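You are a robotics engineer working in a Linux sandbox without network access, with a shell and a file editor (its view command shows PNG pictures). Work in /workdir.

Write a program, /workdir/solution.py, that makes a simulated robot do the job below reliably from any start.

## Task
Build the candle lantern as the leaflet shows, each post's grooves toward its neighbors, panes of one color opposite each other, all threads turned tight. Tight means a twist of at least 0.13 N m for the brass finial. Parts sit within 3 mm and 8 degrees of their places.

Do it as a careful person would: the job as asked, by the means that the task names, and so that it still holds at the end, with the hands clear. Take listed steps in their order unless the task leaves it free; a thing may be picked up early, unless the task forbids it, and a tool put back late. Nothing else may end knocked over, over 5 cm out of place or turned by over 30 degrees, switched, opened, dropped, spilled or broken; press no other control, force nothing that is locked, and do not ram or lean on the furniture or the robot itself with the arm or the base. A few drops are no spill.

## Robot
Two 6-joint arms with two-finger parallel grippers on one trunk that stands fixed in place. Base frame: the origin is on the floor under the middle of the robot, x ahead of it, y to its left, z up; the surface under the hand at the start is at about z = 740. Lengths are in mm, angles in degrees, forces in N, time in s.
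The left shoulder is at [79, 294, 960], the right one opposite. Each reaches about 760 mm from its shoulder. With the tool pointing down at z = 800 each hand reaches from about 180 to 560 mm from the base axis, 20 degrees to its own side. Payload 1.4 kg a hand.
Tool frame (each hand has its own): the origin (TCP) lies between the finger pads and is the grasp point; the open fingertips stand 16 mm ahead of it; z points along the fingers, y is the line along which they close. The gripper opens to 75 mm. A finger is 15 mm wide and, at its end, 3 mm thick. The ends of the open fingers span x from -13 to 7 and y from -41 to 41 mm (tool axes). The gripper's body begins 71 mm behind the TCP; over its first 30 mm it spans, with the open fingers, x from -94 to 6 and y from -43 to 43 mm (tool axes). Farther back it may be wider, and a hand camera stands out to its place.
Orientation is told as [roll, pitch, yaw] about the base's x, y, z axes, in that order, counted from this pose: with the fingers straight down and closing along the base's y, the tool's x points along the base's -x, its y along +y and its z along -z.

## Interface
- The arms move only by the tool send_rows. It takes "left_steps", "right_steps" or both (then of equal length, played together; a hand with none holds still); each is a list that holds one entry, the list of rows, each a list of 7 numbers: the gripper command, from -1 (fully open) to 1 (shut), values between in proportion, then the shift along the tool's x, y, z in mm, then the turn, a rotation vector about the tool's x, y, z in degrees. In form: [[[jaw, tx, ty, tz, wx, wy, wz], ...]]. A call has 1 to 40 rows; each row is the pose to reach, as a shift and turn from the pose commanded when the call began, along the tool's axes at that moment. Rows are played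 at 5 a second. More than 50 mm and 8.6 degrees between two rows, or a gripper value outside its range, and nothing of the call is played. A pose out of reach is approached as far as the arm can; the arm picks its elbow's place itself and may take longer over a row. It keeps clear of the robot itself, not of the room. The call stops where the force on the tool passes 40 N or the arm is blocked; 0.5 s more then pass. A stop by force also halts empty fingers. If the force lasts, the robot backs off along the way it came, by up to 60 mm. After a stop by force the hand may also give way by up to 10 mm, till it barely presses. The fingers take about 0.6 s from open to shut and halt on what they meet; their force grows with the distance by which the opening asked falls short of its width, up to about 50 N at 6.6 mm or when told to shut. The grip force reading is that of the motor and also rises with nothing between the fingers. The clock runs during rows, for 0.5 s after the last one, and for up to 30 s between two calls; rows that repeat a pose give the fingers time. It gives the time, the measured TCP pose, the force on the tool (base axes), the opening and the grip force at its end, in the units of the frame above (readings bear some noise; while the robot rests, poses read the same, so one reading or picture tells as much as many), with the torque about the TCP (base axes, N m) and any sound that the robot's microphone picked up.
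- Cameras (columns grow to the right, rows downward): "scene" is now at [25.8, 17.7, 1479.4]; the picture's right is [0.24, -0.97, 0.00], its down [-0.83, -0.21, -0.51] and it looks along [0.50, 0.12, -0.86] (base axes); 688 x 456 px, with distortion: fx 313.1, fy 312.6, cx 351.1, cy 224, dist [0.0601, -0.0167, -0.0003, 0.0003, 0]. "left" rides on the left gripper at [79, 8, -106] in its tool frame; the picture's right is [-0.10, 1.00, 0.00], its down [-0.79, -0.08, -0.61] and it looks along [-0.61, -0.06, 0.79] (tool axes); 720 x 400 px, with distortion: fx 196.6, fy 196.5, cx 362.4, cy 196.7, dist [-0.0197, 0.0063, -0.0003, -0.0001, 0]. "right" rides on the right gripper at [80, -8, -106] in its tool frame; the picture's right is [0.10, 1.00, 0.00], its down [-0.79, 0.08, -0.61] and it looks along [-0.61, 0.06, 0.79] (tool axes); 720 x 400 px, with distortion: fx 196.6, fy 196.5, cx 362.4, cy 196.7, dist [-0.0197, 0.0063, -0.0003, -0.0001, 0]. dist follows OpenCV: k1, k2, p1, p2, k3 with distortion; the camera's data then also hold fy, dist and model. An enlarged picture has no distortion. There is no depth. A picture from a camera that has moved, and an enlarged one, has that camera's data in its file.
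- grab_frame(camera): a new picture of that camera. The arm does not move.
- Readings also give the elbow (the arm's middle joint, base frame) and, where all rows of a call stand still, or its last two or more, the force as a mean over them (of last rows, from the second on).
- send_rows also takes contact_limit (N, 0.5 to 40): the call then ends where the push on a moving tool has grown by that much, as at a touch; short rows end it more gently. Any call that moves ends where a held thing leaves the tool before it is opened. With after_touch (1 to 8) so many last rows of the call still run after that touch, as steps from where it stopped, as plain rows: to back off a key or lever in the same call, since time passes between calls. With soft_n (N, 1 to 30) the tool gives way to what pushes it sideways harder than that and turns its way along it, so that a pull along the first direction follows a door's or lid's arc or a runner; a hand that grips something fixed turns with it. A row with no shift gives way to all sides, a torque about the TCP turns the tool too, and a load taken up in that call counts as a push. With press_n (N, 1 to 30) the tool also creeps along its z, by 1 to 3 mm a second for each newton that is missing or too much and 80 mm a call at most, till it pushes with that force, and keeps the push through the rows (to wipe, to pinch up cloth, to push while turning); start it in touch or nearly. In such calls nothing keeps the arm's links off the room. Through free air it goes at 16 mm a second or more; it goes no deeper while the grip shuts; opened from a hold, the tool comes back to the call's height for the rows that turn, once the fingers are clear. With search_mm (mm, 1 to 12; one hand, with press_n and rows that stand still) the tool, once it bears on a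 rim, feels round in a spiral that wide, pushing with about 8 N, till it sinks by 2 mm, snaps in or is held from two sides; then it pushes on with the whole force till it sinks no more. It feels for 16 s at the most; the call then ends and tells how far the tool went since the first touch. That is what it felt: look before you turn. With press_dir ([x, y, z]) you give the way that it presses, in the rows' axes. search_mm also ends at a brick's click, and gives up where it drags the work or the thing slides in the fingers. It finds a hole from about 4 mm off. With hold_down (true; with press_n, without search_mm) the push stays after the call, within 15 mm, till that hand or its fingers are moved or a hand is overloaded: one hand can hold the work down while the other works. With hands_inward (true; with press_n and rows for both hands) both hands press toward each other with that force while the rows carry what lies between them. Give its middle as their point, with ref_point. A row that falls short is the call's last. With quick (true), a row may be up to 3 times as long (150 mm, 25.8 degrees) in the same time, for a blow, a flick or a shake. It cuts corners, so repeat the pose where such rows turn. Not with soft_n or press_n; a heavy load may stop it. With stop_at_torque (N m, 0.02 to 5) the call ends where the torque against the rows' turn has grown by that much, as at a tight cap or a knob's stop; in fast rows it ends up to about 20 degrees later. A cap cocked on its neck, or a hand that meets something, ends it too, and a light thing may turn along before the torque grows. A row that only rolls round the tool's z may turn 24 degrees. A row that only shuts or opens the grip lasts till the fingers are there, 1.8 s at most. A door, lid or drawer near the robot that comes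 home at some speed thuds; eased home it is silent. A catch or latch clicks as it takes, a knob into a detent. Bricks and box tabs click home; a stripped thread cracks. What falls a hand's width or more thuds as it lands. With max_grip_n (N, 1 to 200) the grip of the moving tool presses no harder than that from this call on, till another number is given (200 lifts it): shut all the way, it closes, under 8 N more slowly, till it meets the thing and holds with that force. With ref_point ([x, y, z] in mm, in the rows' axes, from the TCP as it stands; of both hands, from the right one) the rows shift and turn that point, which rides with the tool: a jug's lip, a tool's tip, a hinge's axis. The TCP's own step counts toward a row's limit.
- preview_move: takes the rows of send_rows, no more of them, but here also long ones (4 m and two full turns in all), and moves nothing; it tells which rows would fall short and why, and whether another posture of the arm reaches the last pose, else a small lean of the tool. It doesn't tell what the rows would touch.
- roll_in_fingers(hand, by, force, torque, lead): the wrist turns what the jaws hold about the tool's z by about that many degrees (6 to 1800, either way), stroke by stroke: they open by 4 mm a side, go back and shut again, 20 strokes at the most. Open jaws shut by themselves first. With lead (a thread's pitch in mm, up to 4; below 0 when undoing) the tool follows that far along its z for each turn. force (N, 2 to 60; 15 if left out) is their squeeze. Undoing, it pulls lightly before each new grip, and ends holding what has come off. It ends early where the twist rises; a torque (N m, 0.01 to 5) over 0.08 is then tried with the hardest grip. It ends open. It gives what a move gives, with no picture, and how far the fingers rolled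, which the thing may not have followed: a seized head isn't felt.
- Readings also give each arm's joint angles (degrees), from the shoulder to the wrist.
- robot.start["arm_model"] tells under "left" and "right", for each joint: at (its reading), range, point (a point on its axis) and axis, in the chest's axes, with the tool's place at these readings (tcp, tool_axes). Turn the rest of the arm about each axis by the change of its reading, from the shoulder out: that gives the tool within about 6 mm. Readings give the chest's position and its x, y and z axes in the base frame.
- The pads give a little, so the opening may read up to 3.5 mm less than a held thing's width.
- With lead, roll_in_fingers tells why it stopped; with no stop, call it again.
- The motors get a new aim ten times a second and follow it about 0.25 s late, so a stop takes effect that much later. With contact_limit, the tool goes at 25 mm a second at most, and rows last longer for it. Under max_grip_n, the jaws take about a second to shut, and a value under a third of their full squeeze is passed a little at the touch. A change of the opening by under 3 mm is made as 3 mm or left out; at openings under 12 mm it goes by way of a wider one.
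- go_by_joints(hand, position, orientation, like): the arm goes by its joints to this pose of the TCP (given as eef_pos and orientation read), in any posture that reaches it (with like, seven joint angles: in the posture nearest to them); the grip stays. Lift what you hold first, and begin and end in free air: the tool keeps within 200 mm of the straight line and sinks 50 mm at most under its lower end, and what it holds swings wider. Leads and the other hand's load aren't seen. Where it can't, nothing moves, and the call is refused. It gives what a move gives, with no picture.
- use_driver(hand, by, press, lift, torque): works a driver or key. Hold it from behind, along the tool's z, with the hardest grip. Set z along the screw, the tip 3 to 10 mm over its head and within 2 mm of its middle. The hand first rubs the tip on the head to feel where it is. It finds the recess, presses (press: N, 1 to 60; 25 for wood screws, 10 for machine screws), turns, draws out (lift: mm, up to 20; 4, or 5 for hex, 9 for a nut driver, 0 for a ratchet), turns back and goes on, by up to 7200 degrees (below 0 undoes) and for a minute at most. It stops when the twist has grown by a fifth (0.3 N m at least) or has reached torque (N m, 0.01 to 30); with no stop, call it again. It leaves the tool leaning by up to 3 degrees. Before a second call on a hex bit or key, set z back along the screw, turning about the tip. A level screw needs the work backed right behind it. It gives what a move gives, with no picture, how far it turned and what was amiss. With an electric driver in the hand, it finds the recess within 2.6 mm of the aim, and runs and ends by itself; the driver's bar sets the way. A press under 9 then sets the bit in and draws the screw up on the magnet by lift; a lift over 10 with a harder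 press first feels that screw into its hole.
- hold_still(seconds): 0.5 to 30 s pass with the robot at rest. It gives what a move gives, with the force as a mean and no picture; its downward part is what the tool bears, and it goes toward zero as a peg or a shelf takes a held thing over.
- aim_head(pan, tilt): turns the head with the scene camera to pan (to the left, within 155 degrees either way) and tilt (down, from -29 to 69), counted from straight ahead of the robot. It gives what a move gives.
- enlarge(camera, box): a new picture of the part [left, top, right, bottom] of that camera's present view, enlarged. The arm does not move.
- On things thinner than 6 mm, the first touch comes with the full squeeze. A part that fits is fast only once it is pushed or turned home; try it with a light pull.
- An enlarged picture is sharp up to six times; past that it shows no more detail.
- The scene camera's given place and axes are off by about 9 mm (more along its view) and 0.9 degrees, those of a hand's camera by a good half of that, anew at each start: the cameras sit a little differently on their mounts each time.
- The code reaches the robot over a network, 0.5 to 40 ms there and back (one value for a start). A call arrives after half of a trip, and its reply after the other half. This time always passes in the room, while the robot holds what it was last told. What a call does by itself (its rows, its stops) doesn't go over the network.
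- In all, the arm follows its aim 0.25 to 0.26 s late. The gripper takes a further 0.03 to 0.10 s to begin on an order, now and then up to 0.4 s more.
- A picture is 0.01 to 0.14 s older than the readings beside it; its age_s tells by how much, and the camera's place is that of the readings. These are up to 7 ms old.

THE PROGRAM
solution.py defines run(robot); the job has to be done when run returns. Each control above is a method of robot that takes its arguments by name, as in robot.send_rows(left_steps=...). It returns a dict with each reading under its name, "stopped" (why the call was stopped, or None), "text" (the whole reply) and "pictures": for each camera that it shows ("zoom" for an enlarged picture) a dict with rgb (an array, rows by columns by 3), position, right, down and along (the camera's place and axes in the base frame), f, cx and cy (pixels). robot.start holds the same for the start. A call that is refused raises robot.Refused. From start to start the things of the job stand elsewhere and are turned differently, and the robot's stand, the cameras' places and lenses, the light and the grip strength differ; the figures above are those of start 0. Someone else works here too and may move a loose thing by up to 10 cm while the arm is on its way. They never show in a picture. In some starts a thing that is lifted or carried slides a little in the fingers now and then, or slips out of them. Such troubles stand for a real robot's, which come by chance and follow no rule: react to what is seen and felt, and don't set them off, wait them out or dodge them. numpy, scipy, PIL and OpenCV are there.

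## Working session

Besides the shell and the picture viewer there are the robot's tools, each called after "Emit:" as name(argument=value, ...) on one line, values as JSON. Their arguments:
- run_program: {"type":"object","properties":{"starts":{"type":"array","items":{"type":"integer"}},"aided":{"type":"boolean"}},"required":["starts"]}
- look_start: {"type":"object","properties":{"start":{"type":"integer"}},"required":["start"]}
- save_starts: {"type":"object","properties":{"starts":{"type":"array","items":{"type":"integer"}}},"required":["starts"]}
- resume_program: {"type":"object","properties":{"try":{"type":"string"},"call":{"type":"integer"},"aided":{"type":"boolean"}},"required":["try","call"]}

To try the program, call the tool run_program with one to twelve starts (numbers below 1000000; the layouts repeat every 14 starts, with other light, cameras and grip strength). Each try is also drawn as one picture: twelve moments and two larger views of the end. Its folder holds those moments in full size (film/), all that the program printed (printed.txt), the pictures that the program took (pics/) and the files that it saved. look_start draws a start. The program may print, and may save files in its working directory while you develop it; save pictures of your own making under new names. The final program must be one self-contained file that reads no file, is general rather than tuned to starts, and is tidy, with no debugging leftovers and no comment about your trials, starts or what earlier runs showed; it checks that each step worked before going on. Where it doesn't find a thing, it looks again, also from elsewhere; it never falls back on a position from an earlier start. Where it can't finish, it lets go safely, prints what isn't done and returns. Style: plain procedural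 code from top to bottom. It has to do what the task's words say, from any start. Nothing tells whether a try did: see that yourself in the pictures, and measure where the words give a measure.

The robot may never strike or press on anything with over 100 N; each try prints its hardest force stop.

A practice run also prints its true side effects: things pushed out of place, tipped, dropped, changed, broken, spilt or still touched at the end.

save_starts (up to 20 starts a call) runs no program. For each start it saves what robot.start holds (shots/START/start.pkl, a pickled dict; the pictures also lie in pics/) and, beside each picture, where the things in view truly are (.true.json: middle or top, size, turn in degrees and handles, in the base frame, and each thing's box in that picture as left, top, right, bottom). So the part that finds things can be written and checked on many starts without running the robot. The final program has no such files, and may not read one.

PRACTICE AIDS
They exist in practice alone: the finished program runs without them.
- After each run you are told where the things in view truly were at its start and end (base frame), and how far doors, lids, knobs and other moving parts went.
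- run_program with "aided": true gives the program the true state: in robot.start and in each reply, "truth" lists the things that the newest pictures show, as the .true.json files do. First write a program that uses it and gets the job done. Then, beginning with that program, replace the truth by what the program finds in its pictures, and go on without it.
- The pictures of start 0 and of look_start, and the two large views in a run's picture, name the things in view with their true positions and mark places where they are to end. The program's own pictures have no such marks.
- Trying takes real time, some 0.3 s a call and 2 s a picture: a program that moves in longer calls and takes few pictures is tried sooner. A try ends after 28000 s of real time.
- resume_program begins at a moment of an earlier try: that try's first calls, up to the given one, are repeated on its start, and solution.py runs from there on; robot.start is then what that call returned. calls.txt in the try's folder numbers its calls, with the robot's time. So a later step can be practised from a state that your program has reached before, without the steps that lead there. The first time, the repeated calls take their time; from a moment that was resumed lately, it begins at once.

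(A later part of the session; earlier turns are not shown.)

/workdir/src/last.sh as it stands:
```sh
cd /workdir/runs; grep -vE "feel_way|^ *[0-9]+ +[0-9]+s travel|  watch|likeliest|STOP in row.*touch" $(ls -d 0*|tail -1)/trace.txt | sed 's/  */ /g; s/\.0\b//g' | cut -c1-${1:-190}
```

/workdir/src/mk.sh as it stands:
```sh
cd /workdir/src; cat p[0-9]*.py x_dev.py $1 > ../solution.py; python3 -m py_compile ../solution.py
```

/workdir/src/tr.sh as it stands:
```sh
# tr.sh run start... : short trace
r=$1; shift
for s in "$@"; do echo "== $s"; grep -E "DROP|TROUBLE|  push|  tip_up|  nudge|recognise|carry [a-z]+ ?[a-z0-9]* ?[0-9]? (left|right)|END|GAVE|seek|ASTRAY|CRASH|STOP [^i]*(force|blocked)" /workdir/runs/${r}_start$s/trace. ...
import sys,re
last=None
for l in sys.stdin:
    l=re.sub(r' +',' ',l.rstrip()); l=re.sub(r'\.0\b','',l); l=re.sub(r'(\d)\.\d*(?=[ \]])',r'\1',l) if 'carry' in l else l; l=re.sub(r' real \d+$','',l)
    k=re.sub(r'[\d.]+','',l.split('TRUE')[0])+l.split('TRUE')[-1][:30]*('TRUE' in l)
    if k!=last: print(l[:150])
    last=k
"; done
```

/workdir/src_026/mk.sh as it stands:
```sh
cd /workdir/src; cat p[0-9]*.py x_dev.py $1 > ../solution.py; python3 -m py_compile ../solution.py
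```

```bash
cd /workdir/src; sh last.sh | head -50
```

```text
 222 287s persist stand_base 
 222 287s persist fit_parts 
 222 287s persist fit_parts 
 222 287s persist fit_posts 
 222 287s carry post 2 right tilt 30 cost 0.9 to [-50. -50. 15. 0. 0. 0.] real 175
 228 299s look r n2 holder 0.89/300 post 2 0.96/316 drift 0.8/0.1 off 1.1 at [25. 0. 11.9 0. 0. 0. ]
 233 306s take width 19.5
 238 310s draw_out [1.64, 1.22]
 246 323s look r n3 post 2 0.89/630 base 0.88/729 drift 0.6/0.1 off 0.9 slide [ 0. -0. -0.5 0. -149.8 -1.1] miss [ 3.1 1.2 157.1 0. -0.6 -0.1]
 252 327s look r n3 post 2 0.96/628 base 0.86/719 drift 0.7/0.1 off 0.4 slide [ 0.3 0. -0.3 -0.6 -150.2 -0.9] miss [ 0.9 0.6 149. -0.1 0.1 0.1]
 258 330s look r n3 post 2 0.95/626 base 0.89/719 drift 1.6/0.2 off 0.3 slide [ 0.2 -0. -0.3 -0.1 -150. -0.9] miss [ 0.8 -0. 149.9 -0.2 0.1 0. ]
 264 335s look r n3 post 2 0.89/625 base 0.87/728 drift 1.7/0.2 off 0.3 slide [ 0.2 0.1 -0. -0.5 -150.2 -0.9] miss [ -0.4 -0.8 136.3 -0.2 0.2 0.2]
 272 348s look r n3 base 0.90/588 post 2 0.95/493 drift 1/0.2 off 0.6 at [-50. -50.6 15.9 0. 0.1 -0. ]
 272 348s carry post 3 right tilt 30 cost 0.9 to [ 50. -50. 15. 0. 0. 90.] real 245
 278 361s look r n2 holder 0.92/380 post 3 0.94/361 drift 0.6/0.1 off 0.6 at [75.1 -0.2 12.2 0.1 0.1 0.5]
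 283 368s take width 19.4
 288 372s draw_out [1.69, 0.87]
 296 386s look r n3 post 3 0.80/502 base 0.82/732 drift 0.5/0.1 off 0.9 slide [ 0.5 -0.3 -0.4 0.7 -150.1 -0.1] miss [ -0.4 0.5 155.5 -0. 0.2 -0.8]
 301 390s CRASH Traceback (most recent call last):
 File "solution.py", line 3026, in run
 try: _run(robot)
 ~~~~^^^^^^^
 File "solution.py", line 2912, in run
 persist(step, *arguments)
 ~~~~~~~^^^^^^^^^^^^^^^^^^
 File "solution.py", line 2956, in g
 r = f(*a, **k)
 File "solution.py", line 3083, in persist
 try: _persist(step, *a)
 ~~~~~~~~^^^^^^^^^^
 File "solution.py", line 2875, in persist
 if not (finish_carrying() or tidy_up() or step(*arguments)):
 ~~~~^^^^^^^^^^^^
 File "solution.py", line 2768, in fit_posts
 if not move_best(loose, targets(base, vacant(SEATS['post'], posts)[:, None] @ QUARTERS, ENTRY['post'], (0, 3, 4, 3))):
 ~~~~~~~~~^^^^^^^^^^^^^^^^^^^^^^^^^^^^^^^^^^^^^^^^^^^^^^^^^^^^^^^^^^^^^^^^^^^^^^^^^^^^^^^^^^^^^^^^^^^^^^^^^^^^^
 File "solution.py", line 2632, in move_best
 carry(body, goal, plan)
 ~~~~~^^^^^^^^^^^^^^^^^^
 File "solution.py", line 2956, in g
 r = f(*a, **k)
 File "solution.py", line 3092, in carry
 _carry(*a)
 ~~~~~~^^^^
 File "solution.py", line 2205, in carry
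 lead_in(hand, goal, target, hover)
 ~~~~~~~^^^^^^^^^^^^^^^^^^^^^^^^^^^
 File "solution.py", line 2150, in lead_in
 line_up(hand, goal, target)
 ~~~~~~~^^^^^^^^^^^^^^^^^^^^
```

```bash
cd /workdir/src; sh mk.sh e_drop.py
```

```text
(no output)
```

Emit:
run_program(starts=[109,110,111,112,113,114,115,116,117,118,119,120])

```text
start 109: the program ran to its end; ended at 1438 s after 1111 calls; force stops 0; side effects: none; picture: runs/050_start109/film.png
truly, at the start (base frame, mm): lantern base middle [507.0, 20.0, 820.0], turned -2.0 degrees; grooved post middle [573.0, -107.0, 814.0], turned -103.0 degrees; grooved post middle [561.0, -155.0, 814.0], turned -103.0 degrees; grooved post middle [550.0, -204.0, 814.0], turned -103.0 degrees; grooved post middle [539.0, -253.0, 814.0], turned -103.0 degrees; candle cup middle [376.0, 111.0, 749.0], turned -21.0 degrees; pillar candle middle [591.0, 154.0, 774.0], turned 103.0 degrees; pink pane middle [354.0, 264.0, 808.0], turned -86.0 degrees; teal pane middle [444.0, 270.0, 808.0], turned -86.0 degrees; pink pane middle [404.0, 267.0, 808.0], turned -86.0 degrees; teal pane middle [494.0, 273.0, 808.0], turned -86.0 degrees; top frame middle [414.0, -166.0, 745.0], turned -6.0 degrees; brass finial middle [360.0, -14.0, 752.0], turned -110.0 degrees; brass finial middle [524.0, -318.0, 752.0], turned 106.0 degrees; brass finial middle [294.0, -269.0, 752.0], turned -84.0 degrees; brass finial middle [457.0, -299.0, 752.0], turned -2.0 degrees
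truly, at the end (base frame, mm): lantern base middle [327.0, -24.0, 820.0], turned -1.0 degrees; grooved post middle [377.0, -74.0, 818.0], turned 87.0 degrees; grooved post middle [277.0, -73.0, 818.0], turned -1.0 degrees; grooved post middle [278.0, 27.0, 818.0], turned -92.0 degrees; grooved post middle [378.0, 26.0, 818.0], turned 179.0 degrees; candle cup middle [327.0, -23.0, 765.0], turned 23.0 degrees; pillar candle middle [327.0, -24.0, 794.0], turned 57.0 degrees; pink pane middle [277.0, -23.0, 820.0], turned -91.0 degrees; teal pane middle [327.0, 26.0, 820.0], turned -1.0 degrees; pink pane middle [378.0, -25.0, 820.0], turned -90.0 degrees; teal pane middle [326.0, -74.0, 820.0], turned -1.0 degrees; top frame middle [327.0, -24.0, 885.0], turned -91.0 degrees; brass finial middle [378.0, 26.0, 907.0], turned 129.0 degrees; brass finial middle [278.0, 27.0, 907.0], turned -129.0 degrees; brass finial middle [377.0, -74.0, 907.0], turned 21.0 degrees; brass finial middle [277.0, -73.0, 907.0], turned 28.0 degrees
Trying again: the finial 1 slipped out of the fingers
Trying again: the left arm was stopped: it fell short
Trying again: the frame slipped out of the fingers
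Trying again: the finial 2 slipped out of the fingers
Trying again: the finial 0 is not where it was

start 110: the program ran to its end; ended at 1308 s after 1043 calls; force stops 0; side effects: none; picture: runs/050_start110/film.png
truly, at the start (base frame, mm): lantern base middle [538.0, 110.0, 820.0], turned -97.0 degrees; grooved post middle [536.0, -26.0, 814.0], turned -105.0 degrees; grooved post middle [523.0, -74.0, 814.0], turned -105.0 degrees; grooved post middle [510.0, -123.0, 814.0], turned -105.0 degrees; grooved post middle [497.0, -171.0, 814.0], turned -105.0 degrees; candle cup middle [628.0, 265.0, 749.0], turned -110.0 degrees; pillar candle middle [508.0, 232.0, 774.0], turned -51.0 degrees; pink pane middle [352.0, 385.0, 808.0], turned -89.0 degrees; teal pane middle [442.0, 387.0, 808.0], turned -89.0 degrees; pink pane middle [402.0, 386.0, 808.0], turned -89.0 degrees; teal pane middle [492.0, 388.0, 808.0], turned -89.0 degrees; top frame middle [368.0, 140.0, 745.0], turned 0.0 degrees; brass finial middle [459.0, -293.0, 752.0], turned -135.0 degrees; brass finial middle [399.0, 1.0, 752.0], turned 124.0 degrees; brass finial middle [390.0, -208.0, 752.0], turned 57.0 degrees; brass finial middle [726.0, -100.0, 752.0], turned -170.0 degrees
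truly, at the end (base frame, mm): lantern base middle [443.0, -17.0, 820.0], turned 97.0 degrees; grooved post middle [499.0, -60.0, 818.0], turned 98.0 degrees; grooved post middle [387.0, 26.0, 818.0], turned -83.0 degrees; grooved post middle [486.0, 39.0, 818.0], turned -173.0 degrees; grooved post middle [400.0, -73.0, 818.0], turned 6.0 degrees; candle cup middle [443.0, -18.0, 765.0], turned 119.0 degrees; pillar candle middle [443.0, -17.0, 794.0], turned -163.0 degrees; pink pane middle [393.0, -23.0, 820.0], turned 98.0 degrees; teal pane middle [437.0, 32.0, 820.0], turned -172.0 degrees; pink pane middle [493.0, -11.0, 820.0], turned 98.0 degrees; teal pane middle [450.0, -67.0, 820.0], turned -173.0 degrees; top frame middle [444.0, -16.0, 885.0], turned 97.0 degrees; brass finial middle [400.0, -73.0, 907.0], turned -74.0 degrees; brass finial middle [499.0, -61.0, 907.0], turned 134.0 degrees; brass finial middle [387.0, 26.0, 907.0], turned 63.0 degrees; brass finial middle [487.0, 39.0, 907.0], turned -165.0 degrees
Trying again: the base is not where it was
Trying again: the left arm was stopped: the held thing left the tool
Trying again: the pane 1 slipped out of the fingers

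start 111: the program ran to its end; ended at 3792 s after 2226 calls; force stops 0; side effects: none; picture: runs/050_start111/film.png
truly, at the start (base frame, mm): lantern base middle [511.0, -9.0, 820.0], turned 14.0 degrees; grooved post middle [538.0, -160.0, 814.0], turned -87.0 degrees; grooved post middle [541.0, -210.0, 814.0], turned -87.0 degrees; grooved post middle [543.0, -260.0, 814.0], turned -87.0 degrees; grooved post middle [545.0, -310.0, 814.0], turned -87.0 degrees; candle cup middle [328.0, 93.0, 749.0], turned 105.0 degrees; pillar candle middle [633.0, 135.0, 774.0], turned -76.0 degrees; pink pane middle [352.0, 291.0, 808.0], turned -95.0 degrees; teal pane middle [442.0, 283.0, 808.0], turned -95.0 degrees; pink pane middle [402.0, 287.0, 808.0], turned -95.0 degrees; teal pane middle [492.0, 279.0, 808.0], turned -95.0 degrees; top frame middle [379.0, -190.0, 745.0], turned -95.0 degrees; brass finial middle [359.0, -35.0, 752.0], turned -170.0 degrees; brass finial middle [441.0, -414.0, 752.0], turned -19.0 degrees; brass finial middle [496.0, -437.0, 752.0], turned 78.0 degrees; brass finial middle [337.0, -335.0, 752.0], turned 4.0 degrees
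truly, at the end (base frame, mm): lantern base middle [326.0, 12.0, 820.0], turned 1.0 degrees; grooved post middle [376.0, 62.0, 818.0], turned -179.0 degrees; grooved post middle [276.0, -39.0, 818.0], turned -1.0 degrees; grooved post middle [376.0, -38.0, 818.0], turned 91.0 degrees; grooved post middle [276.0, 61.0, 818.0], turned -89.0 degrees; candle cup middle [327.0, 12.0, 765.0], turned -148.0 degrees; pillar candle middle [326.0, 12.0, 794.0], turned -92.0 degrees; pink pane middle [395.0, 158.0, 757.0], turned -161.0 degrees; teal pane middle [442.0, 283.0, 808.0], turned -95.0 degrees; pink pane middle [402.0, 287.0, 808.0], turned -95.0 degrees; teal pane middle [492.0, 280.0, 808.0], turned -95.0 degrees; top frame middle [379.0, -190.0, 745.0], turned -95.0 degrees; brass finial middle [434.0, 141.0, 752.0], turned 159.0 degrees; brass finial middle [441.0, -414.0, 752.0], turned -19.0 degrees; brass finial middle [496.0, -437.0, 752.0], turned 78.0 degrees; brass finial middle [337.0, -335.0, 752.0], turned 4.0 degrees
Trying again: the cup is not where it was
Trying again: the left arm was stopped: the held thing left the tool
Trying again: the pane 0 is not where it was
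Trying again: the pane 0 is not where it was
Trying again: the pane 0 is not where it was
Trying again: the pane 0 is not where it was
Trying again: the pane 0 is not where it was
Trying again: the pane 0 is not where it was
Trying again: the pane 0 is not where it was
Trying again: the pane 0 is not where it was
Trying again: the pane 0 is not where it was
Trying again: the pane 0 is not where it was
Giving up: the pane 0 is not where it was. Not done: slide in the pink panes; slide in the teal panes; put the rack back; lay on the top frame; put on the finials.

start 112: the program ran to its end; ended at 1081 s after 881 calls; force stops 0; side effects: none; picture: runs/050_start112/film.png
truly, at the start (base frame, mm): lantern base middle [500.0, 213.0, 820.0], turned -87.0 degrees; grooved post middle [552.0, 37.0, 814.0], turned -85.0 degrees; grooved post middle [556.0, -13.0, 814.0], turned -85.0 degrees; grooved post middle [561.0, -62.0, 814.0], turned -85.0 degrees; grooved post middle [565.0, -112.0, 814.0], turned -85.0 degrees; candle cup middle [604.0, 373.0, 749.0], turned -162.0 degrees; pillar candle middle [349.0, 234.0, 774.0], turned 71.0 degrees; pink pane middle [370.0, 373.0, 808.0], turned -53.0 degrees; teal pane middle [442.0, 427.0, 808.0], turned -53.0 degrees; pink pane middle [410.0, 403.0, 808.0], turned -53.0 degrees; teal pane middle [482.0, 456.0, 808.0], turned -53.0 degrees; top frame middle [356.0, -18.0, 745.0], turned -120.0 degrees; brass finial middle [415.0, -203.0, 752.0], turned -11.0 degrees; brass finial middle [615.0, 93.0, 752.0], turned 78.0 degrees; brass finial middle [497.0, -207.0, 752.0], turned 117.0 degrees; brass finial middle [669.0, -161.0, 752.0], turned -103.0 degrees
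truly, at the end (base frame, mm): lantern base middle [322.0, 7.0, 820.0], turned -91.0 degrees; grooved post middle [273.0, 58.0, 818.0], turned -91.0 degrees; grooved post middle [372.0, 57.0, 818.0], turned 178.0 degrees; grooved post middle [371.0, -43.0, 818.0], turned 89.0 degrees; grooved post middle [271.0, -42.0, 818.0], turned -2.0 degrees; pillar candle middle [322.0, 8.0, 794.0], turned -4.0 degrees; pink pane middle [272.0, 8.0, 820.0], turned -91.0 degrees; teal pane middle [322.0, 57.0, 820.0], turned -1.0 degrees; pink pane middle [371.0, 6.0, 820.0], turned -90.0 degrees; teal pane middle [321.0, -43.0, 820.0], turned 0.0 degrees; top frame middle [322.0, 8.0, 885.0], turned 179.0 degrees; brass finial middle [371.0, -43.0, 907.0], turned 19.0 degrees; brass finial middle [372.0, 57.0, 907.0], turned 49.0 degrees; brass finial middle [271.0, -42.0, 907.0], turned 154.0 degrees; brass finial middle [272.0, 58.0, 907.0], turned -89.0 degrees

start 113: the program ran to its end; ended at 1020 s after 846 calls; force stops 0; side effects: lantern pane on the floor; picture: runs/050_start113/film.png
truly, at the start (base frame, mm): lantern base middle [401.0, 233.0, 820.0], turned -101.0 degrees; grooved post middle [513.0, 48.0, 814.0], turned -91.0 degrees; grooved post middle [513.0, -2.0, 814.0], turned -91.0 degrees; grooved post middle [512.0, -52.0, 814.0], turned -91.0 degrees; grooved post middle [512.0, -102.0, 814.0], turned -91.0 degrees; candle cup middle [355.0, 416.0, 749.0], turned 167.0 degrees; pillar candle middle [551.0, 306.0, 774.0], turned -147.0 degrees; pink pane middle [436.0, 419.0, 808.0], turned -77.0 degrees; teal pane middle [524.0, 440.0, 808.0], turned -77.0 degrees; pink pane middle [485.0, 430.0, 808.0], turned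 -77.0 degrees; teal pane middle [572.0, 451.0, 808.0], turned -77.0 degrees; top frame middle [297.0, 17.0, 745.0], turned 29.0 degrees; brass finial middle [580.0, -179.0, 752.0], turned -103.0 degrees; brass finial middle [219.0, 195.0, 752.0], turned -147.0 degrees; brass finial middle [548.0, 149.0, 752.0], turned 161.0 degrees; brass finial middle [365.0, -193.0, 752.0], turned -101.0 degrees
truly, at the end (base frame, mm): lantern base middle [316.0, -13.0, 820.0], turned 179.0 degrees; grooved post middle [366.0, -64.0, 818.0], turned 90.0 degrees; grooved post middle [367.0, 37.0, 818.0], turned 177.0 degrees; grooved post middle [265.0, -62.0, 818.0], turned -1.0 degrees; grooved post middle [266.0, 38.0, 818.0], turned -91.0 degrees; candle cup middle [315.0, -13.0, 765.0], turned 93.0 degrees; pillar candle middle [315.0, -14.0, 794.0], turned 93.0 degrees; pink pane middle [-78.0, 299.0, 2.0], turned 148.0 degrees; teal pane middle [523.0, 439.0, 808.0], turned -77.0 degrees; pink pane middle [481.0, 430.0, 808.0], turned -77.0 degrees; teal pane middle [567.0, 450.0, 808.0], turned -77.0 degrees; top frame middle [481.0, -333.0, 745.0], turned 29.0 degrees; brass finial middle [580.0, -179.0, 752.0], turned -103.0 degrees; brass finial middle [219.0, 195.0, 752.0], turned -147.0 degrees; brass finial middle [548.0, 149.0, 752.0], turned 161.0 degrees; brass finial middle [365.0, -193.0, 752.0], turned -101.0 degrees
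Trying again: the post 0 slipped out of the fingers
Trying again: the pane 0 slipped out of the fingers
Trying again: the pane 0 does not go in
Trying again: there is no way to set the pane 0 down
Trying again: there is no way to set the pane 0 down
Trying again: there is no way to set the pane 0 down
Trying again: there is no way to set the pane 0 down
Trying again: there is no way to set the pane 0 down
Trying again: there is no way to set the pane 0 down
Trying again: there is no way to set the pane 0 down
Trying again: there is no way to set the pane 0 down
Trying again: there is no way to set the pane 0 down
Giving up: there is no way to set the pane 0 down. Not done: slide in the pink panes; slide in the teal panes; put the rack back; lay on the top frame; put on the finials.

start 114: the program ran to its end; ended at 1716 s after 1469 calls; force stops 0; side effects: none; picture: runs/050_start114/film.png
truly, at the start (base frame, mm): lantern base middle [549.0, 161.0, 820.0], turned 162.0 degrees; grooved post middle [492.0, -31.0, 814.0], turned -76.0 degrees; grooved post middle [504.0, -80.0, 814.0], turned -76.0 degrees; grooved post middle [516.0, -128.0, 814.0], turned -76.0 degrees; grooved post middle [529.0, -177.0, 814.0], turned -76.0 degrees; candle cup middle [402.0, 99.0, 749.0], turned -118.0 degrees; pillar candle middle [617.0, -24.0, 774.0], turned -141.0 degrees; pink pane middle [279.0, 323.0, 808.0], turned -86.0 degrees; teal pane middle [369.0, 330.0, 808.0], turned -86.0 degrees; pink pane middle [329.0, 327.0, 808.0], turned -86.0 degrees; teal pane middle [419.0, 333.0, 808.0], turned -86.0 degrees; top frame middle [378.0, -382.0, 745.0], turned -92.0 degrees; brass finial middle [528.0, -282.0, 752.0], turned 38.0 degrees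; brass finial middle [356.0, -205.0, 752.0], turned -63.0 degrees; brass finial middle [368.0, 7.0, 752.0], turned -160.0 degrees; brass finial middle [670.0, -237.0, 752.0], turned -174.0 degrees
truly, at the end (base frame, mm): lantern base middle [311.0, -44.0, 820.0], turned -179.0 degrees; grooved post middle [261.0, 6.0, 818.0], turned -89.0 degrees; grooved post middle [261.0, -95.0, 818.0], turned 0.0 degrees; grooved post middle [361.0, 7.0, 818.0], turned -180.0 degrees; grooved post middle [362.0, -93.0, 818.0], turned 91.0 degrees; candle cup middle [311.0, -45.0, 765.0], turned -73.0 degrees; pillar candle middle [311.0, -46.0, 794.0], turned -163.0 degrees; pink pane middle [267.0, 318.0, 808.0], turned -97.0 degrees; teal pane middle [362.0, -43.0, 820.0], turned 91.0 degrees; pink pane middle [261.0, -44.0, 820.0], turned -89.0 degrees; teal pane middle [404.0, 298.0, 808.0], turned -97.0 degrees; top frame middle [378.0, -382.0, 745.0], turned -92.0 degrees; brass finial middle [528.0, -282.0, 752.0], turned 38.0 degrees; brass finial middle [356.0, -205.0, 752.0], turned -63.0 degrees; brass finial middle [533.0, 336.0, 752.0], turned -38.0 degrees; brass finial middle [670.0, -237.0, 752.0], turned -174.0 degrees
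Trying again: the cup slipped out of the fingers
Trying again: the post 3 slipped out of the fingers
Trying again: the pane 1 slipped out of the fingers
Giving up: the step does not come to an end. Not done: slide in the pink panes; slide in the teal panes; put the rack back; lay on the top frame; put on the finials.

start 115: the program ran to its end; ended at 964 s after 749 calls; force stops 0; side effects: none; picture: runs/050_start115/film.png
truly, at the start (base frame, mm): lantern base middle [509.0, 213.0, 820.0], turned -77.0 degrees; grooved post middle [548.0, 8.0, 814.0], turned -88.0 degrees; grooved post middle [550.0, -42.0, 814.0], turned -88.0 degrees; grooved post middle [552.0, -92.0, 814.0], turned -88.0 degrees; grooved post middle [554.0, -142.0, 814.0], turned -88.0 degrees; candle cup middle [292.0, 303.0, 749.0], turned -80.0 degrees; pillar candle middle [335.0, 212.0, 774.0], turned 8.0 degrees; pink pane middle [466.0, 407.0, 808.0], turned -79.0 degrees; teal pane middle [554.0, 424.0, 808.0], turned -79.0 degrees; pink pane middle [515.0, 416.0, 808.0], turned -79.0 degrees; teal pane middle [603.0, 434.0, 808.0], turned -79.0 degrees; top frame middle [415.0, -45.0, 745.0], turned -90.0 degrees; brass finial middle [297.0, -108.0, 752.0], turned 146.0 degrees; brass finial middle [280.0, 67.0, 752.0], turned -166.0 degrees; brass finial middle [459.0, -191.0, 752.0], turned -170.0 degrees; post holder middle [551.0, -67.0, 756.0], turned -88.0 degrees
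truly, at the end (base frame, mm): lantern base middle [331.0, 9.0, 820.0], turned -91.0 degrees; grooved post middle [281.0, 60.0, 818.0], turned -90.0 degrees; grooved post middle [380.0, -41.0, 818.0], turned 89.0 degrees; grooved post middle [381.0, 59.0, 818.0], turned 179.0 degrees; grooved post middle [280.0, -41.0, 818.0], turned -2.0 degrees; candle cup middle [331.0, 9.0, 765.0], turned -126.0 degrees; pillar candle middle [331.0, 9.0, 794.0], turned 20.0 degrees; pink pane middle [281.0, 10.0, 820.0], turned 90.0 degrees; teal pane middle [554.0, 424.0, 808.0], turned -79.0 degrees; pink pane middle [526.0, 149.0, 742.0], turned -171.0 degrees; teal pane middle [603.0, 434.0, 808.0], turned -79.0 degrees; top frame middle [358.0, -341.0, 745.0], turned -120.0 degrees; brass finial middle [297.0, -108.0, 752.0], turned 146.0 degrees; brass finial middle [622.0, -32.0, 752.0], turned 122.0 degrees; brass finial middle [344.0, 404.0, 752.0], turned 13.0 degrees; brass finial middle [459.0, -191.0, 752.0], turned -170.0 degrees
Trying again: the candle slipped out of the fingers
Trying again: the post 1 slipped out of the fingers
Trying again: the left arm was stopped: the held thing left the tool
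Trying again: the pane 1 is not where it was
Trying again: the pane 1 is not where it was
Trying again: there is no way to set the pane 1 down
Trying again: there is no way to set the pane 1 down
Trying again: there is no way to set the pane 1 down
Trying again: there is no way to set the pane 1 down
Trying again: there is no way to set the pane 1 down
Trying again: there is no way to set the pane 1 down
Trying again: there is no way to set the pane 1 down
Trying again: there is no way to set the pane 1 down
Giving up: there is no way to set the pane 1 down. Not done: slide in the pink panes; slide in the teal panes; put the rack back; lay on the top frame; put on the finials.

start 116: the program ran to its end; ended at 174 s after 140 calls; force stops 0; side effects: none; picture: runs/050_start116/film.png
truly, at the start (base frame, mm): lantern base middle [572.0, 217.0, 820.0], turned -98.0 degrees; grooved post middle [498.0, 55.0, 814.0], turned -99.0 degrees; grooved post middle [490.0, 6.0, 814.0], turned -99.0 degrees; grooved post middle [482.0, -44.0, 814.0], turned -99.0 degrees; grooved post middle [475.0, -93.0, 814.0], turned -99.0 degrees; candle cup middle [394.0, 228.0, 749.0], turned 153.0 degrees; pillar candle middle [395.0, 352.0, 774.0], turned -137.0 degrees; pink pane middle [468.0, 434.0, 808.0], turned -91.0 degrees; teal pane middle [558.0, 432.0, 808.0], turned -91.0 degrees; pink pane middle [518.0, 433.0, 808.0], turned -91.0 degrees; teal pane middle [608.0, 431.0, 808.0], turned -91.0 degrees; top frame middle [337.0, -47.0, 745.0], turned -100.0 degrees; brass finial middle [486.0, -163.0, 752.0], turned 43.0 degrees; brass finial middle [386.0, -275.0, 752.0], turned -130.0 degrees; brass finial middle [592.0, 104.0, 752.0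], turned 13.0 degrees; brass finial middle [446.0, 127.0, 752.0], turned 101.0 degrees
truly, at the end (base frame, mm): lantern base middle [480.0, 169.0, 833.0], turned -99.0 degrees; grooved post middle [498.0, 55.0, 814.0], turned -99.0 degrees; grooved post middle [490.0, 6.0, 814.0], turned -99.0 degrees; grooved post middle [482.0, -44.0, 814.0], turned -99.0 degrees; grooved post middle [475.0, -93.0, 814.0], turned -99.0 degrees; candle cup middle [392.0, 227.0, 749.0], turned 151.0 degrees; pillar candle middle [395.0, 352.0, 774.0], turned -137.0 degrees; pink pane middle [468.0, 434.0, 808.0], turned -91.0 degrees; teal pane middle [558.0, 432.0, 808.0], turned -91.0 degrees; pink pane middle [518.0, 433.0, 808.0], turned -91.0 degrees; teal pane middle [608.0, 431.0, 808.0], turned -91.0 degrees; top frame middle [560.0, -323.0, 745.0], turned 110.0 degrees; brass finial middle [486.0, -163.0, 752.0], turned 43.0 degrees; brass finial middle [386.0, -275.0, 752.0], turned -130.0 degrees; brass finial middle [592.0, 104.0, 752.0], turned 13.0 degrees; brass finial middle [430.0, 114.0, 752.0], turned 101.0 degrees
Trying again: the base slipped out of the fingers
CRASH ValueError('all the input arrays must have same number of dimensions, but the array at index 0 has 1 dimension(s) and the array at index 1 has 3 dimension(s)')

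start 117: the program ran to its end; ended at 1132 s after 812 calls; force stops 0; side effects: lantern pane broken; picture: runs/050_start117/film.png
truly, at the start (base frame, mm): lantern base middle [539.0, 126.0, 820.0], turned -104.0 degrees; grooved post middle [578.0, -19.0, 814.0], turned -120.0 degrees; grooved post middle [553.0, -62.0, 814.0], turned -120.0 degrees; grooved post middle [527.0, -105.0, 814.0], turned -120.0 degrees; grooved post middle [502.0, -149.0, 814.0], turned -120.0 degrees; candle cup middle [452.0, 261.0, 749.0], turned 74.0 degrees; pillar candle middle [291.0, 350.0, 774.0], turned 137.0 degrees; pink pane middle [409.0, 468.0, 808.0], turned -115.0 degrees; teal pane middle [490.0, 431.0, 808.0], turned -115.0 degrees; pink pane middle [454.0, 447.0, 808.0], turned -115.0 degrees; teal pane middle [536.0, 410.0, 808.0], turned -115.0 degrees; top frame middle [364.0, -27.0, 745.0], turned 3.0 degrees; brass finial middle [400.0, 184.0, 752.0], turned 15.0 degrees; brass finial middle [309.0, 89.0, 752.0], turned 23.0 degrees; brass finial middle [349.0, -143.0, 752.0], turned 25.0 degrees; brass finial middle [475.0, -306.0, 752.0], turned 155.0 degrees
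truly, at the end (base frame, mm): lantern base middle [304.0, -23.0, 820.0], turned -89.0 degrees; grooved post middle [354.0, -72.0, 818.0], turned 91.0 degrees; grooved post middle [353.0, 28.0, 818.0], turned 178.0 degrees; grooved post middle [253.0, 26.0, 818.0], turned -89.0 degrees; grooved post middle [255.0, -74.0, 818.0], turned 91.0 degrees; candle cup middle [303.0, -23.0, 765.0], turned 13.0 degrees; pillar candle middle [304.0, -23.0, 794.0], turned 151.0 degrees; pink pane middle [9776.0, 3452.0, -59972.0], turned 154.0 degrees; teal pane middle [490.0, 431.0, 808.0], turned -115.0 degrees; pink pane middle [454.0, 447.0, 808.0], turned -115.0 degrees; teal pane middle [536.0, 410.0, 808.0], turned -115.0 degrees; top frame middle [353.0, -412.0, 745.0], turned -117.0 degrees; brass finial middle [400.0, 184.0, 752.0], turned 15.0 degrees; brass finial middle [309.0, 89.0, 752.0], turned 23.0 degrees; brass finial middle [349.0, -143.0, 752.0], turned 25.0 degrees; brass finial middle [475.0, -306.0, 752.0], turned 155.0 degrees
Trying again: the post 3 slipped out of the fingers
Trying again: no free way for the right arm
Trying again: the left arm was stopped: the held thing left the tool
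Trying again: the pane 0 is not where it was
Trying again: the pane 0 is not where it was
Trying again: the pane 0 is not where it was
Trying again: the pane 0 is not where it was
Trying again: the pane 0 is not where it was
Trying again: the pane 0 is not where it was
Trying again: the pane 0 is not where it was
Trying again: the pane 0 is not where it was
Trying again: the pane 0 is not where it was
Trying again: the pane 0 is not where it was
Giving up: the pane 0 is not where it was. Not done: slide in the pink panes; slide in the teal panes; put the rack back; lay on the top frame; put on the finials.

start 118: the program ran to its end; ended at 2061 s after 1540 calls; force stops 0; side effects: none; picture: runs/050_start118/film.png
truly, at the start (base frame, mm): lantern base middle [385.0, 245.0, 820.0], turned -3.0 degrees; grooved post middle [545.0, -7.0, 814.0], turned -93.0 degrees; grooved post middle [542.0, -57.0, 814.0], turned -93.0 degrees; grooved post middle [540.0, -107.0, 814.0], turned -93.0 degrees; grooved post middle [537.0, -157.0, 814.0], turned -93.0 degrees; candle cup middle [540.0, 168.0, 749.0], turned 8.0 degrees; pillar candle middle [520.0, 303.0, 774.0], turned 137.0 degrees; pink pane middle [356.0, 421.0, 808.0], turned -58.0 degrees; teal pane middle [432.0, 469.0, 808.0], turned -58.0 degrees; pink pane middle [398.0, 448.0, 808.0], turned -58.0 degrees; teal pane middle [474.0, 496.0, 808.0], turned -58.0 degrees; top frame middle [380.0, 42.0, 745.0], turned -119.0 degrees; brass finial middle [471.0, -175.0, 752.0], turned -176.0 degrees; brass finial middle [393.0, -123.0, 752.0], turned -155.0 degrees; brass finial middle [640.0, -149.0, 752.0], turned -151.0 degrees; brass finial middle [537.0, -299.0, 752.0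], turned 43.0 degrees
truly, at the end (base frame, mm): lantern base middle [284.0, -2.0, 820.0], turned -57.0 degrees; grooved post middle [545.0, -7.0, 814.0], turned -93.0 degrees; grooved post middle [542.0, -57.0, 814.0], turned -93.0 degrees; grooved post middle [523.0, -449.0, 802.0], turned 91.0 degrees; grooved post middle [465.0, 262.0, 802.0], turned 55.0 degrees; candle cup middle [283.0, -2.0, 765.0], turned -39.0 degrees; pillar candle middle [282.0, -1.0, 794.0], turned 99.0 degrees; pink pane middle [356.0, 421.0, 808.0], turned -58.0 degrees; teal pane middle [432.0, 469.0, 808.0], turned -58.0 degrees; pink pane middle [398.0, 448.0, 808.0], turned -58.0 degrees; teal pane middle [474.0, 496.0, 808.0], turned -58.0 degrees; top frame middle [352.0, -309.0, 745.0], turned 122.0 degrees; brass finial middle [480.0, -187.0, 752.0], turned 130.0 degrees; brass finial middle [393.0, -123.0, 752.0], turned -155.0 degrees; brass finial middle [640.0, -149.0, 752.0], turned -151.0 degrees; brass finial middle [537.0, -299.0, 752.0], turned 43.0 degrees
Trying again: the candle slipped out of the fingers
Trying again: the post 2 slipped out of the fingers
Trying again: the fingers did not get the post 2
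Trying again: the post 3 slipped out of the fingers
Trying again: the base is not where it was
Trying again: the base is not in sight
Trying again: the base is not in sight
Trying again: the base is not in sight
Trying again: the base is not in sight
Trying again: the base is not in sight
Trying again: the base is not in sight
Trying again: the base is not in sight
Giving up: the base is not in sight. Not done: slide the posts onto the rods; slide in the pink panes; slide in the teal panes; put the rack back; lay on the top frame; put on the finials.

start 119: the program ran to its end; ended at 1581 s after 1045 calls; force stops 0; side effects: lantern pane is still touched; picture: runs/050_start119/film.png
truly, at the start (base frame, mm): lantern base middle [537.0, 142.0, 820.0], turned 167.0 degrees; grooved post middle [541.0, -65.0, 814.0], turned -90.0 degrees; grooved post middle [541.0, -115.0, 814.0], turned -90.0 degrees; grooved post middle [541.0, -165.0, 814.0], turned -90.0 degrees; grooved post middle [541.0, -215.0, 814.0], turned -90.0 degrees; candle cup middle [392.0, 95.0, 749.0], turned -142.0 degrees; pillar candle middle [353.0, 245.0, 774.0], turned -18.0 degrees; pink pane middle [376.0, 385.0, 808.0], turned -104.0 degrees; teal pane middle [463.0, 364.0, 808.0], turned -104.0 degrees; pink pane middle [424.0, 373.0, 808.0], turned -104.0 degrees; teal pane middle [512.0, 352.0, 808.0], turned -104.0 degrees; top frame middle [367.0, -109.0, 745.0], turned -29.0 degrees; brass finial middle [591.0, -9.0, 752.0], turned 81.0 degrees; brass finial middle [481.0, -351.0, 752.0], turned 77.0 degrees; brass finial middle [458.0, -239.0, 752.0], turned 77.0 degrees; pane holder middle [444.0, 368.0, 754.0], turned -104.0 degrees
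truly, at the end (base frame, mm): lantern base middle [320.0, -44.0, 820.0], turned 179.0 degrees; grooved post middle [269.0, -94.0, 818.0], turned 1.0 degrees; grooved post middle [371.0, 6.0, 818.0], turned 179.0 degrees; grooved post middle [271.0, 6.0, 818.0], turned -91.0 degrees; grooved post middle [370.0, -95.0, 818.0], turned 90.0 degrees; candle cup middle [320.0, -44.0, 765.0], turned -128.0 degrees; pillar candle middle [321.0, -43.0, 794.0], turned -62.0 degrees; pink pane middle [115.0, 98.0, 105.0], turned -50.0 degrees; teal pane middle [463.0, 364.0, 808.0], turned -104.0 degrees; pink pane middle [424.0, 373.0, 808.0], turned -104.0 degrees; teal pane middle [511.0, 352.0, 808.0], turned -104.0 degrees; top frame middle [356.0, -447.0, 745.0], turned -29.0 degrees; brass finial middle [591.0, -9.0, 752.0], turned 81.0 degrees; brass finial middle [481.0, -351.0, 752.0], turned 77.0 degrees; brass finial middle [638.0, -138.0, 752.0], turned -148.0 degrees; brass finial middle [458.0, -239.0, 752.0], turned 77.0 degrees
Trying again: the post 1 slipped out of the fingers
Trying again: the pane 0 slipped out of the fingers
Trying again: the fingers did not get the pane 0
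Trying again: there is no way to reach the pane 0
Trying again: the fingers did not get the pane 0
Trying again: there is no way to reach the pane 0
Trying again: there is no way to reach the pane 0
Trying again: there is no way to reach the pane 0
Trying again: there is no way to reach the pane 0
Trying again: there is no way to reach the pane 0
Trying again: there is no way to reach the pane 0
Trying again: there is no way to reach the pane 0
Giving up: there is no way to reach the pane 0. Not done: slide in the pink panes; slide in the teal panes; put the rack back; lay on the top frame; put on the finials.

start 120: the program ran to its end; ended at 1327 s after 1072 calls; force stops 0; side effects: none; picture: runs/050_start120/film.png
truly, at the start (base frame, mm): lantern base middle [452.0, -3.0, 820.0], turned 28.0 degrees; grooved post middle [484.0, -216.0, 814.0], turned -135.0 degrees; grooved post middle [449.0, -251.0, 814.0], turned -135.0 degrees; grooved post middle [414.0, -286.0, 814.0], turned -135.0 degrees; grooved post middle [378.0, -322.0, 814.0], turned -135.0 degrees; candle cup middle [527.0, 169.0, 749.0], turned -65.0 degrees; pillar candle middle [589.0, 97.0, 774.0], turned -176.0 degrees; pink pane middle [676.0, 180.0, 808.0], turned -137.0 degrees; teal pane middle [737.0, 114.0, 808.0], turned -137.0 degrees; pink pane middle [710.0, 143.0, 808.0], turned -137.0 degrees; teal pane middle [771.0, 77.0, 808.0], turned -137.0 degrees; top frame middle [630.0, -103.0, 745.0], turned -137.0 degrees; brass finial middle [549.0, -263.0, 752.0], turned -54.0 degrees; brass finial middle [309.0, -297.0, 752.0], turned 71.0 degrees; brass finial middle [354.0, -241.0, 752.0], turned -80.0 degrees; brass finial middle [367.0,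 -88.0, 752.0], turned 34.0 degrees
truly, at the end (base frame, mm): lantern base middle [389.0, -8.0, 820.0], turned 0.0 degrees; grooved post middle [338.0, 42.0, 818.0], turned -90.0 degrees; grooved post middle [439.0, 43.0, 818.0], turned -180.0 degrees; grooved post middle [339.0, -58.0, 818.0], turned 0.0 degrees; grooved post middle [439.0, -57.0, 818.0], turned 89.0 degrees; pillar candle middle [389.0, -8.0, 794.0], turned 154.0 degrees; teal pane middle [339.0, -8.0, 820.0], turned 90.0 degrees; teal pane middle [439.0, -7.0, 820.0], turned 91.0 degrees; top frame middle [389.0, -7.0, 885.0], turned 0.0 degrees; brass finial middle [339.0, -58.0, 907.0], turned -68.0 degrees; brass finial middle [339.0, 42.0, 907.0], turned 159.0 degrees; brass finial middle [439.0, -58.0, 907.0], turned -22.0 degrees; brass finial middle [439.0, 42.0, 907.0], turned 140.0 degrees
Trying again: the post 3 slipped out of the fingers
Trying again: the frame slipped out of the fingers
```

```bash
cd /workdir/src; grep -A40 CRASH ../runs/050_start116/trace.txt | grep -v "^ *[~^]*$" | tail -24; sh tr.sh 050 116; sh tr.sh 050 114 | tail -50
```

```text
  File "solution.py", line 3077, in persist
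    try: _persist(step, *a)
  File "solution.py", line 2874, in persist
    regroup(suspects.pop())
  File "solution.py", line 2956, in g
    r = f(*a, **k)
  File "solution.py", line 3082, in regroup
    _regroup(s)
  File "solution.py", line 2253, in regroup
    resurvey(suspect)
  File "solution.py", line 2956, in g
    r = f(*a, **k)
  File "solution.py", line 1746, in resurvey
    find_lost(overview(), lost)
  File "solution.py", line 3014, in find_lost
    say('  find_lost', picture.camera.name, [(b.name, true_near(b)) for b in lost if not found(b)]); f0(picture, lost)
  File "solution.py", line 1700, in find_lost
    guesses = likeliest([picture], body, places[:90000], [], 8)
  File "solution.py", line 3006, in likeliest
    DEV.guesses = g = l0(pictures, body, *a)
  File "solution.py", line 1599, in likeliest
    T = np.concatenate([seeds, lowered(random_poses(kind, places[room_on_table(places) > -10]))])
ValueError: all the input arrays must have same number of dimensions, but the array at index 0 has 1 dimension(s) and the array at index 1 has 3 dimension(s)
 140  171s END real 217 cpu 30 MB 305
== 116
 88 109s carry frame right tilt 10 cost 4 to [ 558 -326 740 0 0 109]
 107 142s carry base left tilt 20 cost 0 to [310 0 740 -0 -0 -90]
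 140 171s CRASH Traceback (most recent call last):
 140 171s END real 217 cpu 30 MB 305
== 114
 100 138s recognise candle True [619.8 -33.7 774. ] lean 0 None score 0.91 TRUE []
 102 154s carry finial 1 left tilt 15 cost 4 to [534 328 740 0 0 -30]
 121 188s carry base left tilt 20 cost 0 to [320 -50 740 -0 -0 -90]
 141 219s carry cup right tilt 25 cost 2 to [ 0 0 16 0 0 15]
 153 245s DROP cup [402. 89.4 772. ]
 181 284s recognise cup True [403.6 90.2 749. ] lean 0 None score 2.26 TRUE []
 183 299s carry cup right tilt 25 cost 2 to [ 0 0 16 0 0 75]
 226 353s carry candle left tilt 40 cost 3 to [ 0 0 19 0 0 60]
 282 413s carry post 0 left tilt 30 cost 0 to [-50 -50 15 0 0 0]
 344 478s carry post 1 right tilt 30 cost 0 to [ 50 -50 15 0 0 90]
 400 545s carry post 2 right tilt 35 cost 2 to [-50 50 15 -0 -0 -90]
 444 603s carry post 3 right tilt 35 cost 4 to [50 50 15 0 0 90]
 485 654s recognise post 3 True [ 485.2 -191.2 802. ] lean 0 None score 0.94 TRUE []
 487 670s carry post 3 right tilt 25 cost 2 to [ 50 50 15 0 0 180]
 536 733s carry pane 1 left tilt 25 cost 0 to [ -0 -50 20 0 0 180]
 576 778s recognise pane 1 False TRUE []
 583 788s recognise pane 1 True [353.7 291.5 819.3] lean 30 fallen None score 0.98 TRUE []
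 585 802s carry pane 1 right tilt 70 cost 7 to [ 0 50 20 0 0 180]
 635 861s carry pane 1 left tilt 30 cost 0 to [ -0 -50 20 0 0 180]
 680 923s carry pane 2 left tilt 30 cost 1 to [ 0 50 20 0 0 180]
 730 988s carry rack left tilt 30 cost 2 to [346 311 740 0 0 -86]
 795 1072s carry rack left tilt 30 cost 1 to [332 328 740 0 0 -88 ]
 811 1087s carry rack left tilt 30 cost 1 to [337 326 740 0 0 -84]
 987 1266s carry rack left tilt 30 cost 1 to [328 303 740 -0 -0 -92]
1003 1281s carry rack left tilt 30 cost 1 to [327 300 740 0 0 -89]
1051 1325s carry rack left tilt 30 cost 1 to [326 318 740 -0 -0 -91]
1115 1384s carry rack left tilt 30 cost 1 to [331 315 740 0 0 -88]
1147 1414s carry rack left tilt 30 cost 1 to [333 315 740 -0 -0 -92]
1179 1443s carry rack left tilt 30 cost 1 to [331 317 740 0 0 -89]
1227 1486s carry rack left tilt 30 cost 1 to [329 324 740 -0 -0 -92]
1467 1708s GAVE UP the step does not come to an end
1467 1708s persist TROUBLE the step does not come to an end
1469 1716s END real 1867 cpu 229 MB 664
```

```bash
cd /workdir/runs; f() { grep -vE "feel_way|^ *[0-9]+ +[0-9]+s travel|  watch|STOP in row.*touch" $1/trace.txt | sed 's/  */ /g; s/\.0\b//g' | awk -v a=$2 -v b=$3 '$1>=a && $1<=b' | cut -c1-${4:-200}; }; f 050_start116 107 140; f 050_start114 536 732; cat > /workdir/src/seg.sh <<'E'
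# seg.sh run start from to [width]
grep -vE "feel_way|^ *[0-9]+ +[0-9]+s travel|  watch|STOP in row.*touch" /workdir/runs/$(printf %03d $((10#$1)))_start$2/trace.txt | sed 's/  */ /g; s/\.0\b//g' | awk -v a=$3 -v b=$4 '$1+0>=a && $1+0<=b && $1 ~ /^[0-9]+$/' | cut -c1-${5:-200}
E
```

```text
 107 142s look r n2 frame 0.98/823 drift 2.2/0.1 off 0.9 at [ 556.1 -326.1 740. 0. 0. 109.8]
 107 142s carry base left tilt 20 cost 0.1 to [310. 0. 740. -0. -0. -90.] real 177
 113 153s look l n2 base 0.95/764 drift 0.7/0.1 off 1.4 at [570.6 214.6 740. 0. -0. -98.6]
 118 160s take width 4.3
 120 165s STOP stopped in row 6 (left hand): the held thing left the tool; the commanded pose is now the measured one [1.5 0.7 1.2]
 120 165s travel TROUBLE the base slipped out of the fingers
 120 165s carry TROUBLE the base slipped out of the fingers
 120 165s regroup None 
 137 171s find_lost scene [('base', []), ('finial 1', [])]
 140 171s find base [ 0. 0. -10000.] 0.32
 140 171s CRASH Traceback (most recent call last):
 140 171s END real 217 cpu 30 MB 305
 536 733s persist fit_panes 
 536 733s carry pane 1 left tilt 25 cost 0.6 to [ -0. -50. 20. 0. 0. 180.] real 842
 541 741s look l n2 rack 0.86/905 pane 1 0.76/312 drift 1.1/0.2 off 1.8 at [ 0.2 -22.1 8. -2.4 0. -0.1]
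 546 747s take width 4.2
 551 751s draw_out [1.28, 0.77]
 553 754s STOP stopped in row 4 (left hand): the held thing left the tool; the commanded pose is now the measured one [ 0.3 -0.2 -0.2]
 553 754s travel TROUBLE the pane 1 slipped out of the fingers
 553 754s carry TROUBLE the pane 1 slipped out of the fingers
 553 754s regroup None 
 569 759s find_lost scene [('pane 1', [])]
 569 759s likeliest pane 1 1 [1.05, 1, 0.98, 0.97, 0.93, 0.9, 0.88, 0.79] [328. 263. 873. 90.] [345. 282. 817. 25.] [316. 263. 878. 101.]
 576 778s likeliest pane 1 3 [0.55, 0.38, 0.37, 0.36] [352. 292. 822. 29.] [365. 286. 779. 111.] [360. 269. 767. 85.]
 576 778s recognise pane 1 False TRUE []
 583 788s likeliest pane 1 3 [0.82, 0.79, 0.76, 0.55] [352. 292. 821. 28.] [353. 290. 820. 152.] [345. 290. 802. 29.]
 583 788s recognise pane 1 True [353.7 291.5 819.3] lean 30 fallen None score 0.98 TRUE []
 585 802s carry pane 1 right tilt 70 cost 7.1 to [ 0. 50. 20. 0. 0. 180.] real 918
 590 812s look r n2 pane 1 0.68/419 drift 0.7/0.2 off 1.1 at [323.4 288.6 768.4 22.9 25. 91.6]
 595 820s take width 4.1
 603 834s look r n3 pane 1 0.76/343 base 0.80/166 drift 0.5/0.1 off 1.3 slide [ 1.3 0.8 0.8 -1.4 -110.2 1.1] miss [ -1. 3.4 146.4 0.5 0.9 1.4]
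 609 839s look r n3 pane 1 0.74/315 base 0.79/172 drift 0.7/0.1 off 0.3 slide [ -0.2 0.1 0.2 -0.1 -110.2 -0.1] miss [ 0.1 1.8 125. 0.4 0.1 0.1]
 615 842s look r n3 pane 1 0.70/314 base 0.82/171 drift 1.1/0.1 off 0.1 slide [ -0.2 -0.1 0. -0. -109.9 -0.1] miss [ -0.2 1.1 124.3 0.4 0.1 0.1]
 621 846s look r n3 pane 1 0.73/315 base 0.80/166 drift 0.9/0.2 off 0.3 slide [ 0.1 0. -0.2 0. -109.9 0. ] miss [ 0.5 -0.4 123.7 0.2 -0.1 -0.2]
 627 850s look r n3 pane 1 0.71/298 base 0.77/186 drift 1/0.2 off 0.4 slide [ -0.5 -0. -0.2 0.1 -109.6 0.1] miss [ 0.5 0.2 112.2 0.2 -0.2 -0.1]
 635 861s look r n3 base 0.87/247 pane 1 0.56/132 drift 1.5/0.1 off 0.5 at [ -2.7 48.9 23.1 0.4 3.2 -177.5]
 635 861s carry pane 1 left tilt 30 cost 0.5 to [ -0. -50. 20. 0. 0. 180.] real 993
 641 874s look l n2 base 0.84/359 pane 1 0.68/192 drift 1.1/0.2 off 0.7 at [ -2.7 49.4 22.8 -0.2 -3.9 179.5]
 646 882s take width 4.3
 654 898s look l n3 pane 1 0.81/459 base 0.88/318 drift 1.8/0.1 off 1.1 slide [ -0.6 2.1 4.1 -0.4 -150.9 1.1] miss [ -4. -0.4 149. 0.4 -0.1 0.1]
 660 902s look l n3 pane 1 0.80/439 base 0.91/312 drift 1.7/0.2 off 0.5 slide [ -0.5 0.2 -0.5 -0.2 -150.7 0.1] miss [ 1.7 0.2 123.5 0.2 -0.6 0.3]
 666 906s look l n3 pane 1 0.87/438 base 0.89/305 drift 1.8/0.2 off 0.7 slide [ -0.1 0. -0. 0. -150.5 0. ] miss [ -0.8 -0.6 125.2 0.1 -0.1 -0.1]
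 672 911s look l n3 pane 1 0.87/405 base 0.91/324 drift 1.8/0.2 off 0.4 slide [ -0. 0. -0.1 0. -150.6 0.1] miss [ 1.3 -0.4 111. 0.2 -0.2 -0.1]
 680 923s look l n3 base 0.92/343 pane 1 0.84/161 drift 1.7/0.3 off 0.6 at [ 0.8 -50.1 20.1 0.2 -0. 179.8]
 680 923s carry pane 2 left tilt 30 cost 1 to [ 0. 50. 20. 0. 0. 180.] real 1075
 686 938s look l n2 rack 0.90/1106 pane 2 0.71/373 drift 1.4/0.1 off 0.3 at [-1. 22.4 8.1 -4.6 0.1 -0.1]
 691 945s take width 4.2
 696 949s draw_out [1.36, 0.84]
 704 964s look l n3 pane 2 0.78/466 base 0.85/281 drift 1.4/0.1 off 0.9 slide [ 3.8 0.5 9.9 0.4 -150. 0.4] miss [ 0.3 -0.2 140.4 0.1 0. 0.6]
 710 968s look l n3 pane 2 0.92/474 base 0.85/285 drift 1.3/0 off 0.5 slide [ 2.9 -0.1 5.9 -0.1 -150.1 0. ] miss [ 1. -0.2 118.1 0.1 -0.5 0.4]
 716 971s look l n3 pane 2 0.91/478 base 0.84/285 drift 1.1/0.2 off 0.5 slide [ -0.1 0. 0. 0.1 -150.1 -0.1] miss [ 0.3 -0.9 125.3 -0.1 -0.2 0.3]
 722 976s look l n3 pane 2 0.85/448 base 0.84/317 drift 0.8/0.1 off 0.3 slide [ -0. -0.1 0.2 -0.1 -149.8 0.1] miss [ 0.6 0.1 110.3 0. -0.2 -0.1]
 730 988s look l n3 base 0.79/375 pane 2 0.90/178 drift 1.7/0.1 off 0.9 at [ 0.5 50.5 20.5 0.2 0. -180. ]
 730 988s carry rack left tilt 30 cost 2.1 to [346.2 311.9 740. 0. 0. -86.8] real 1157
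```

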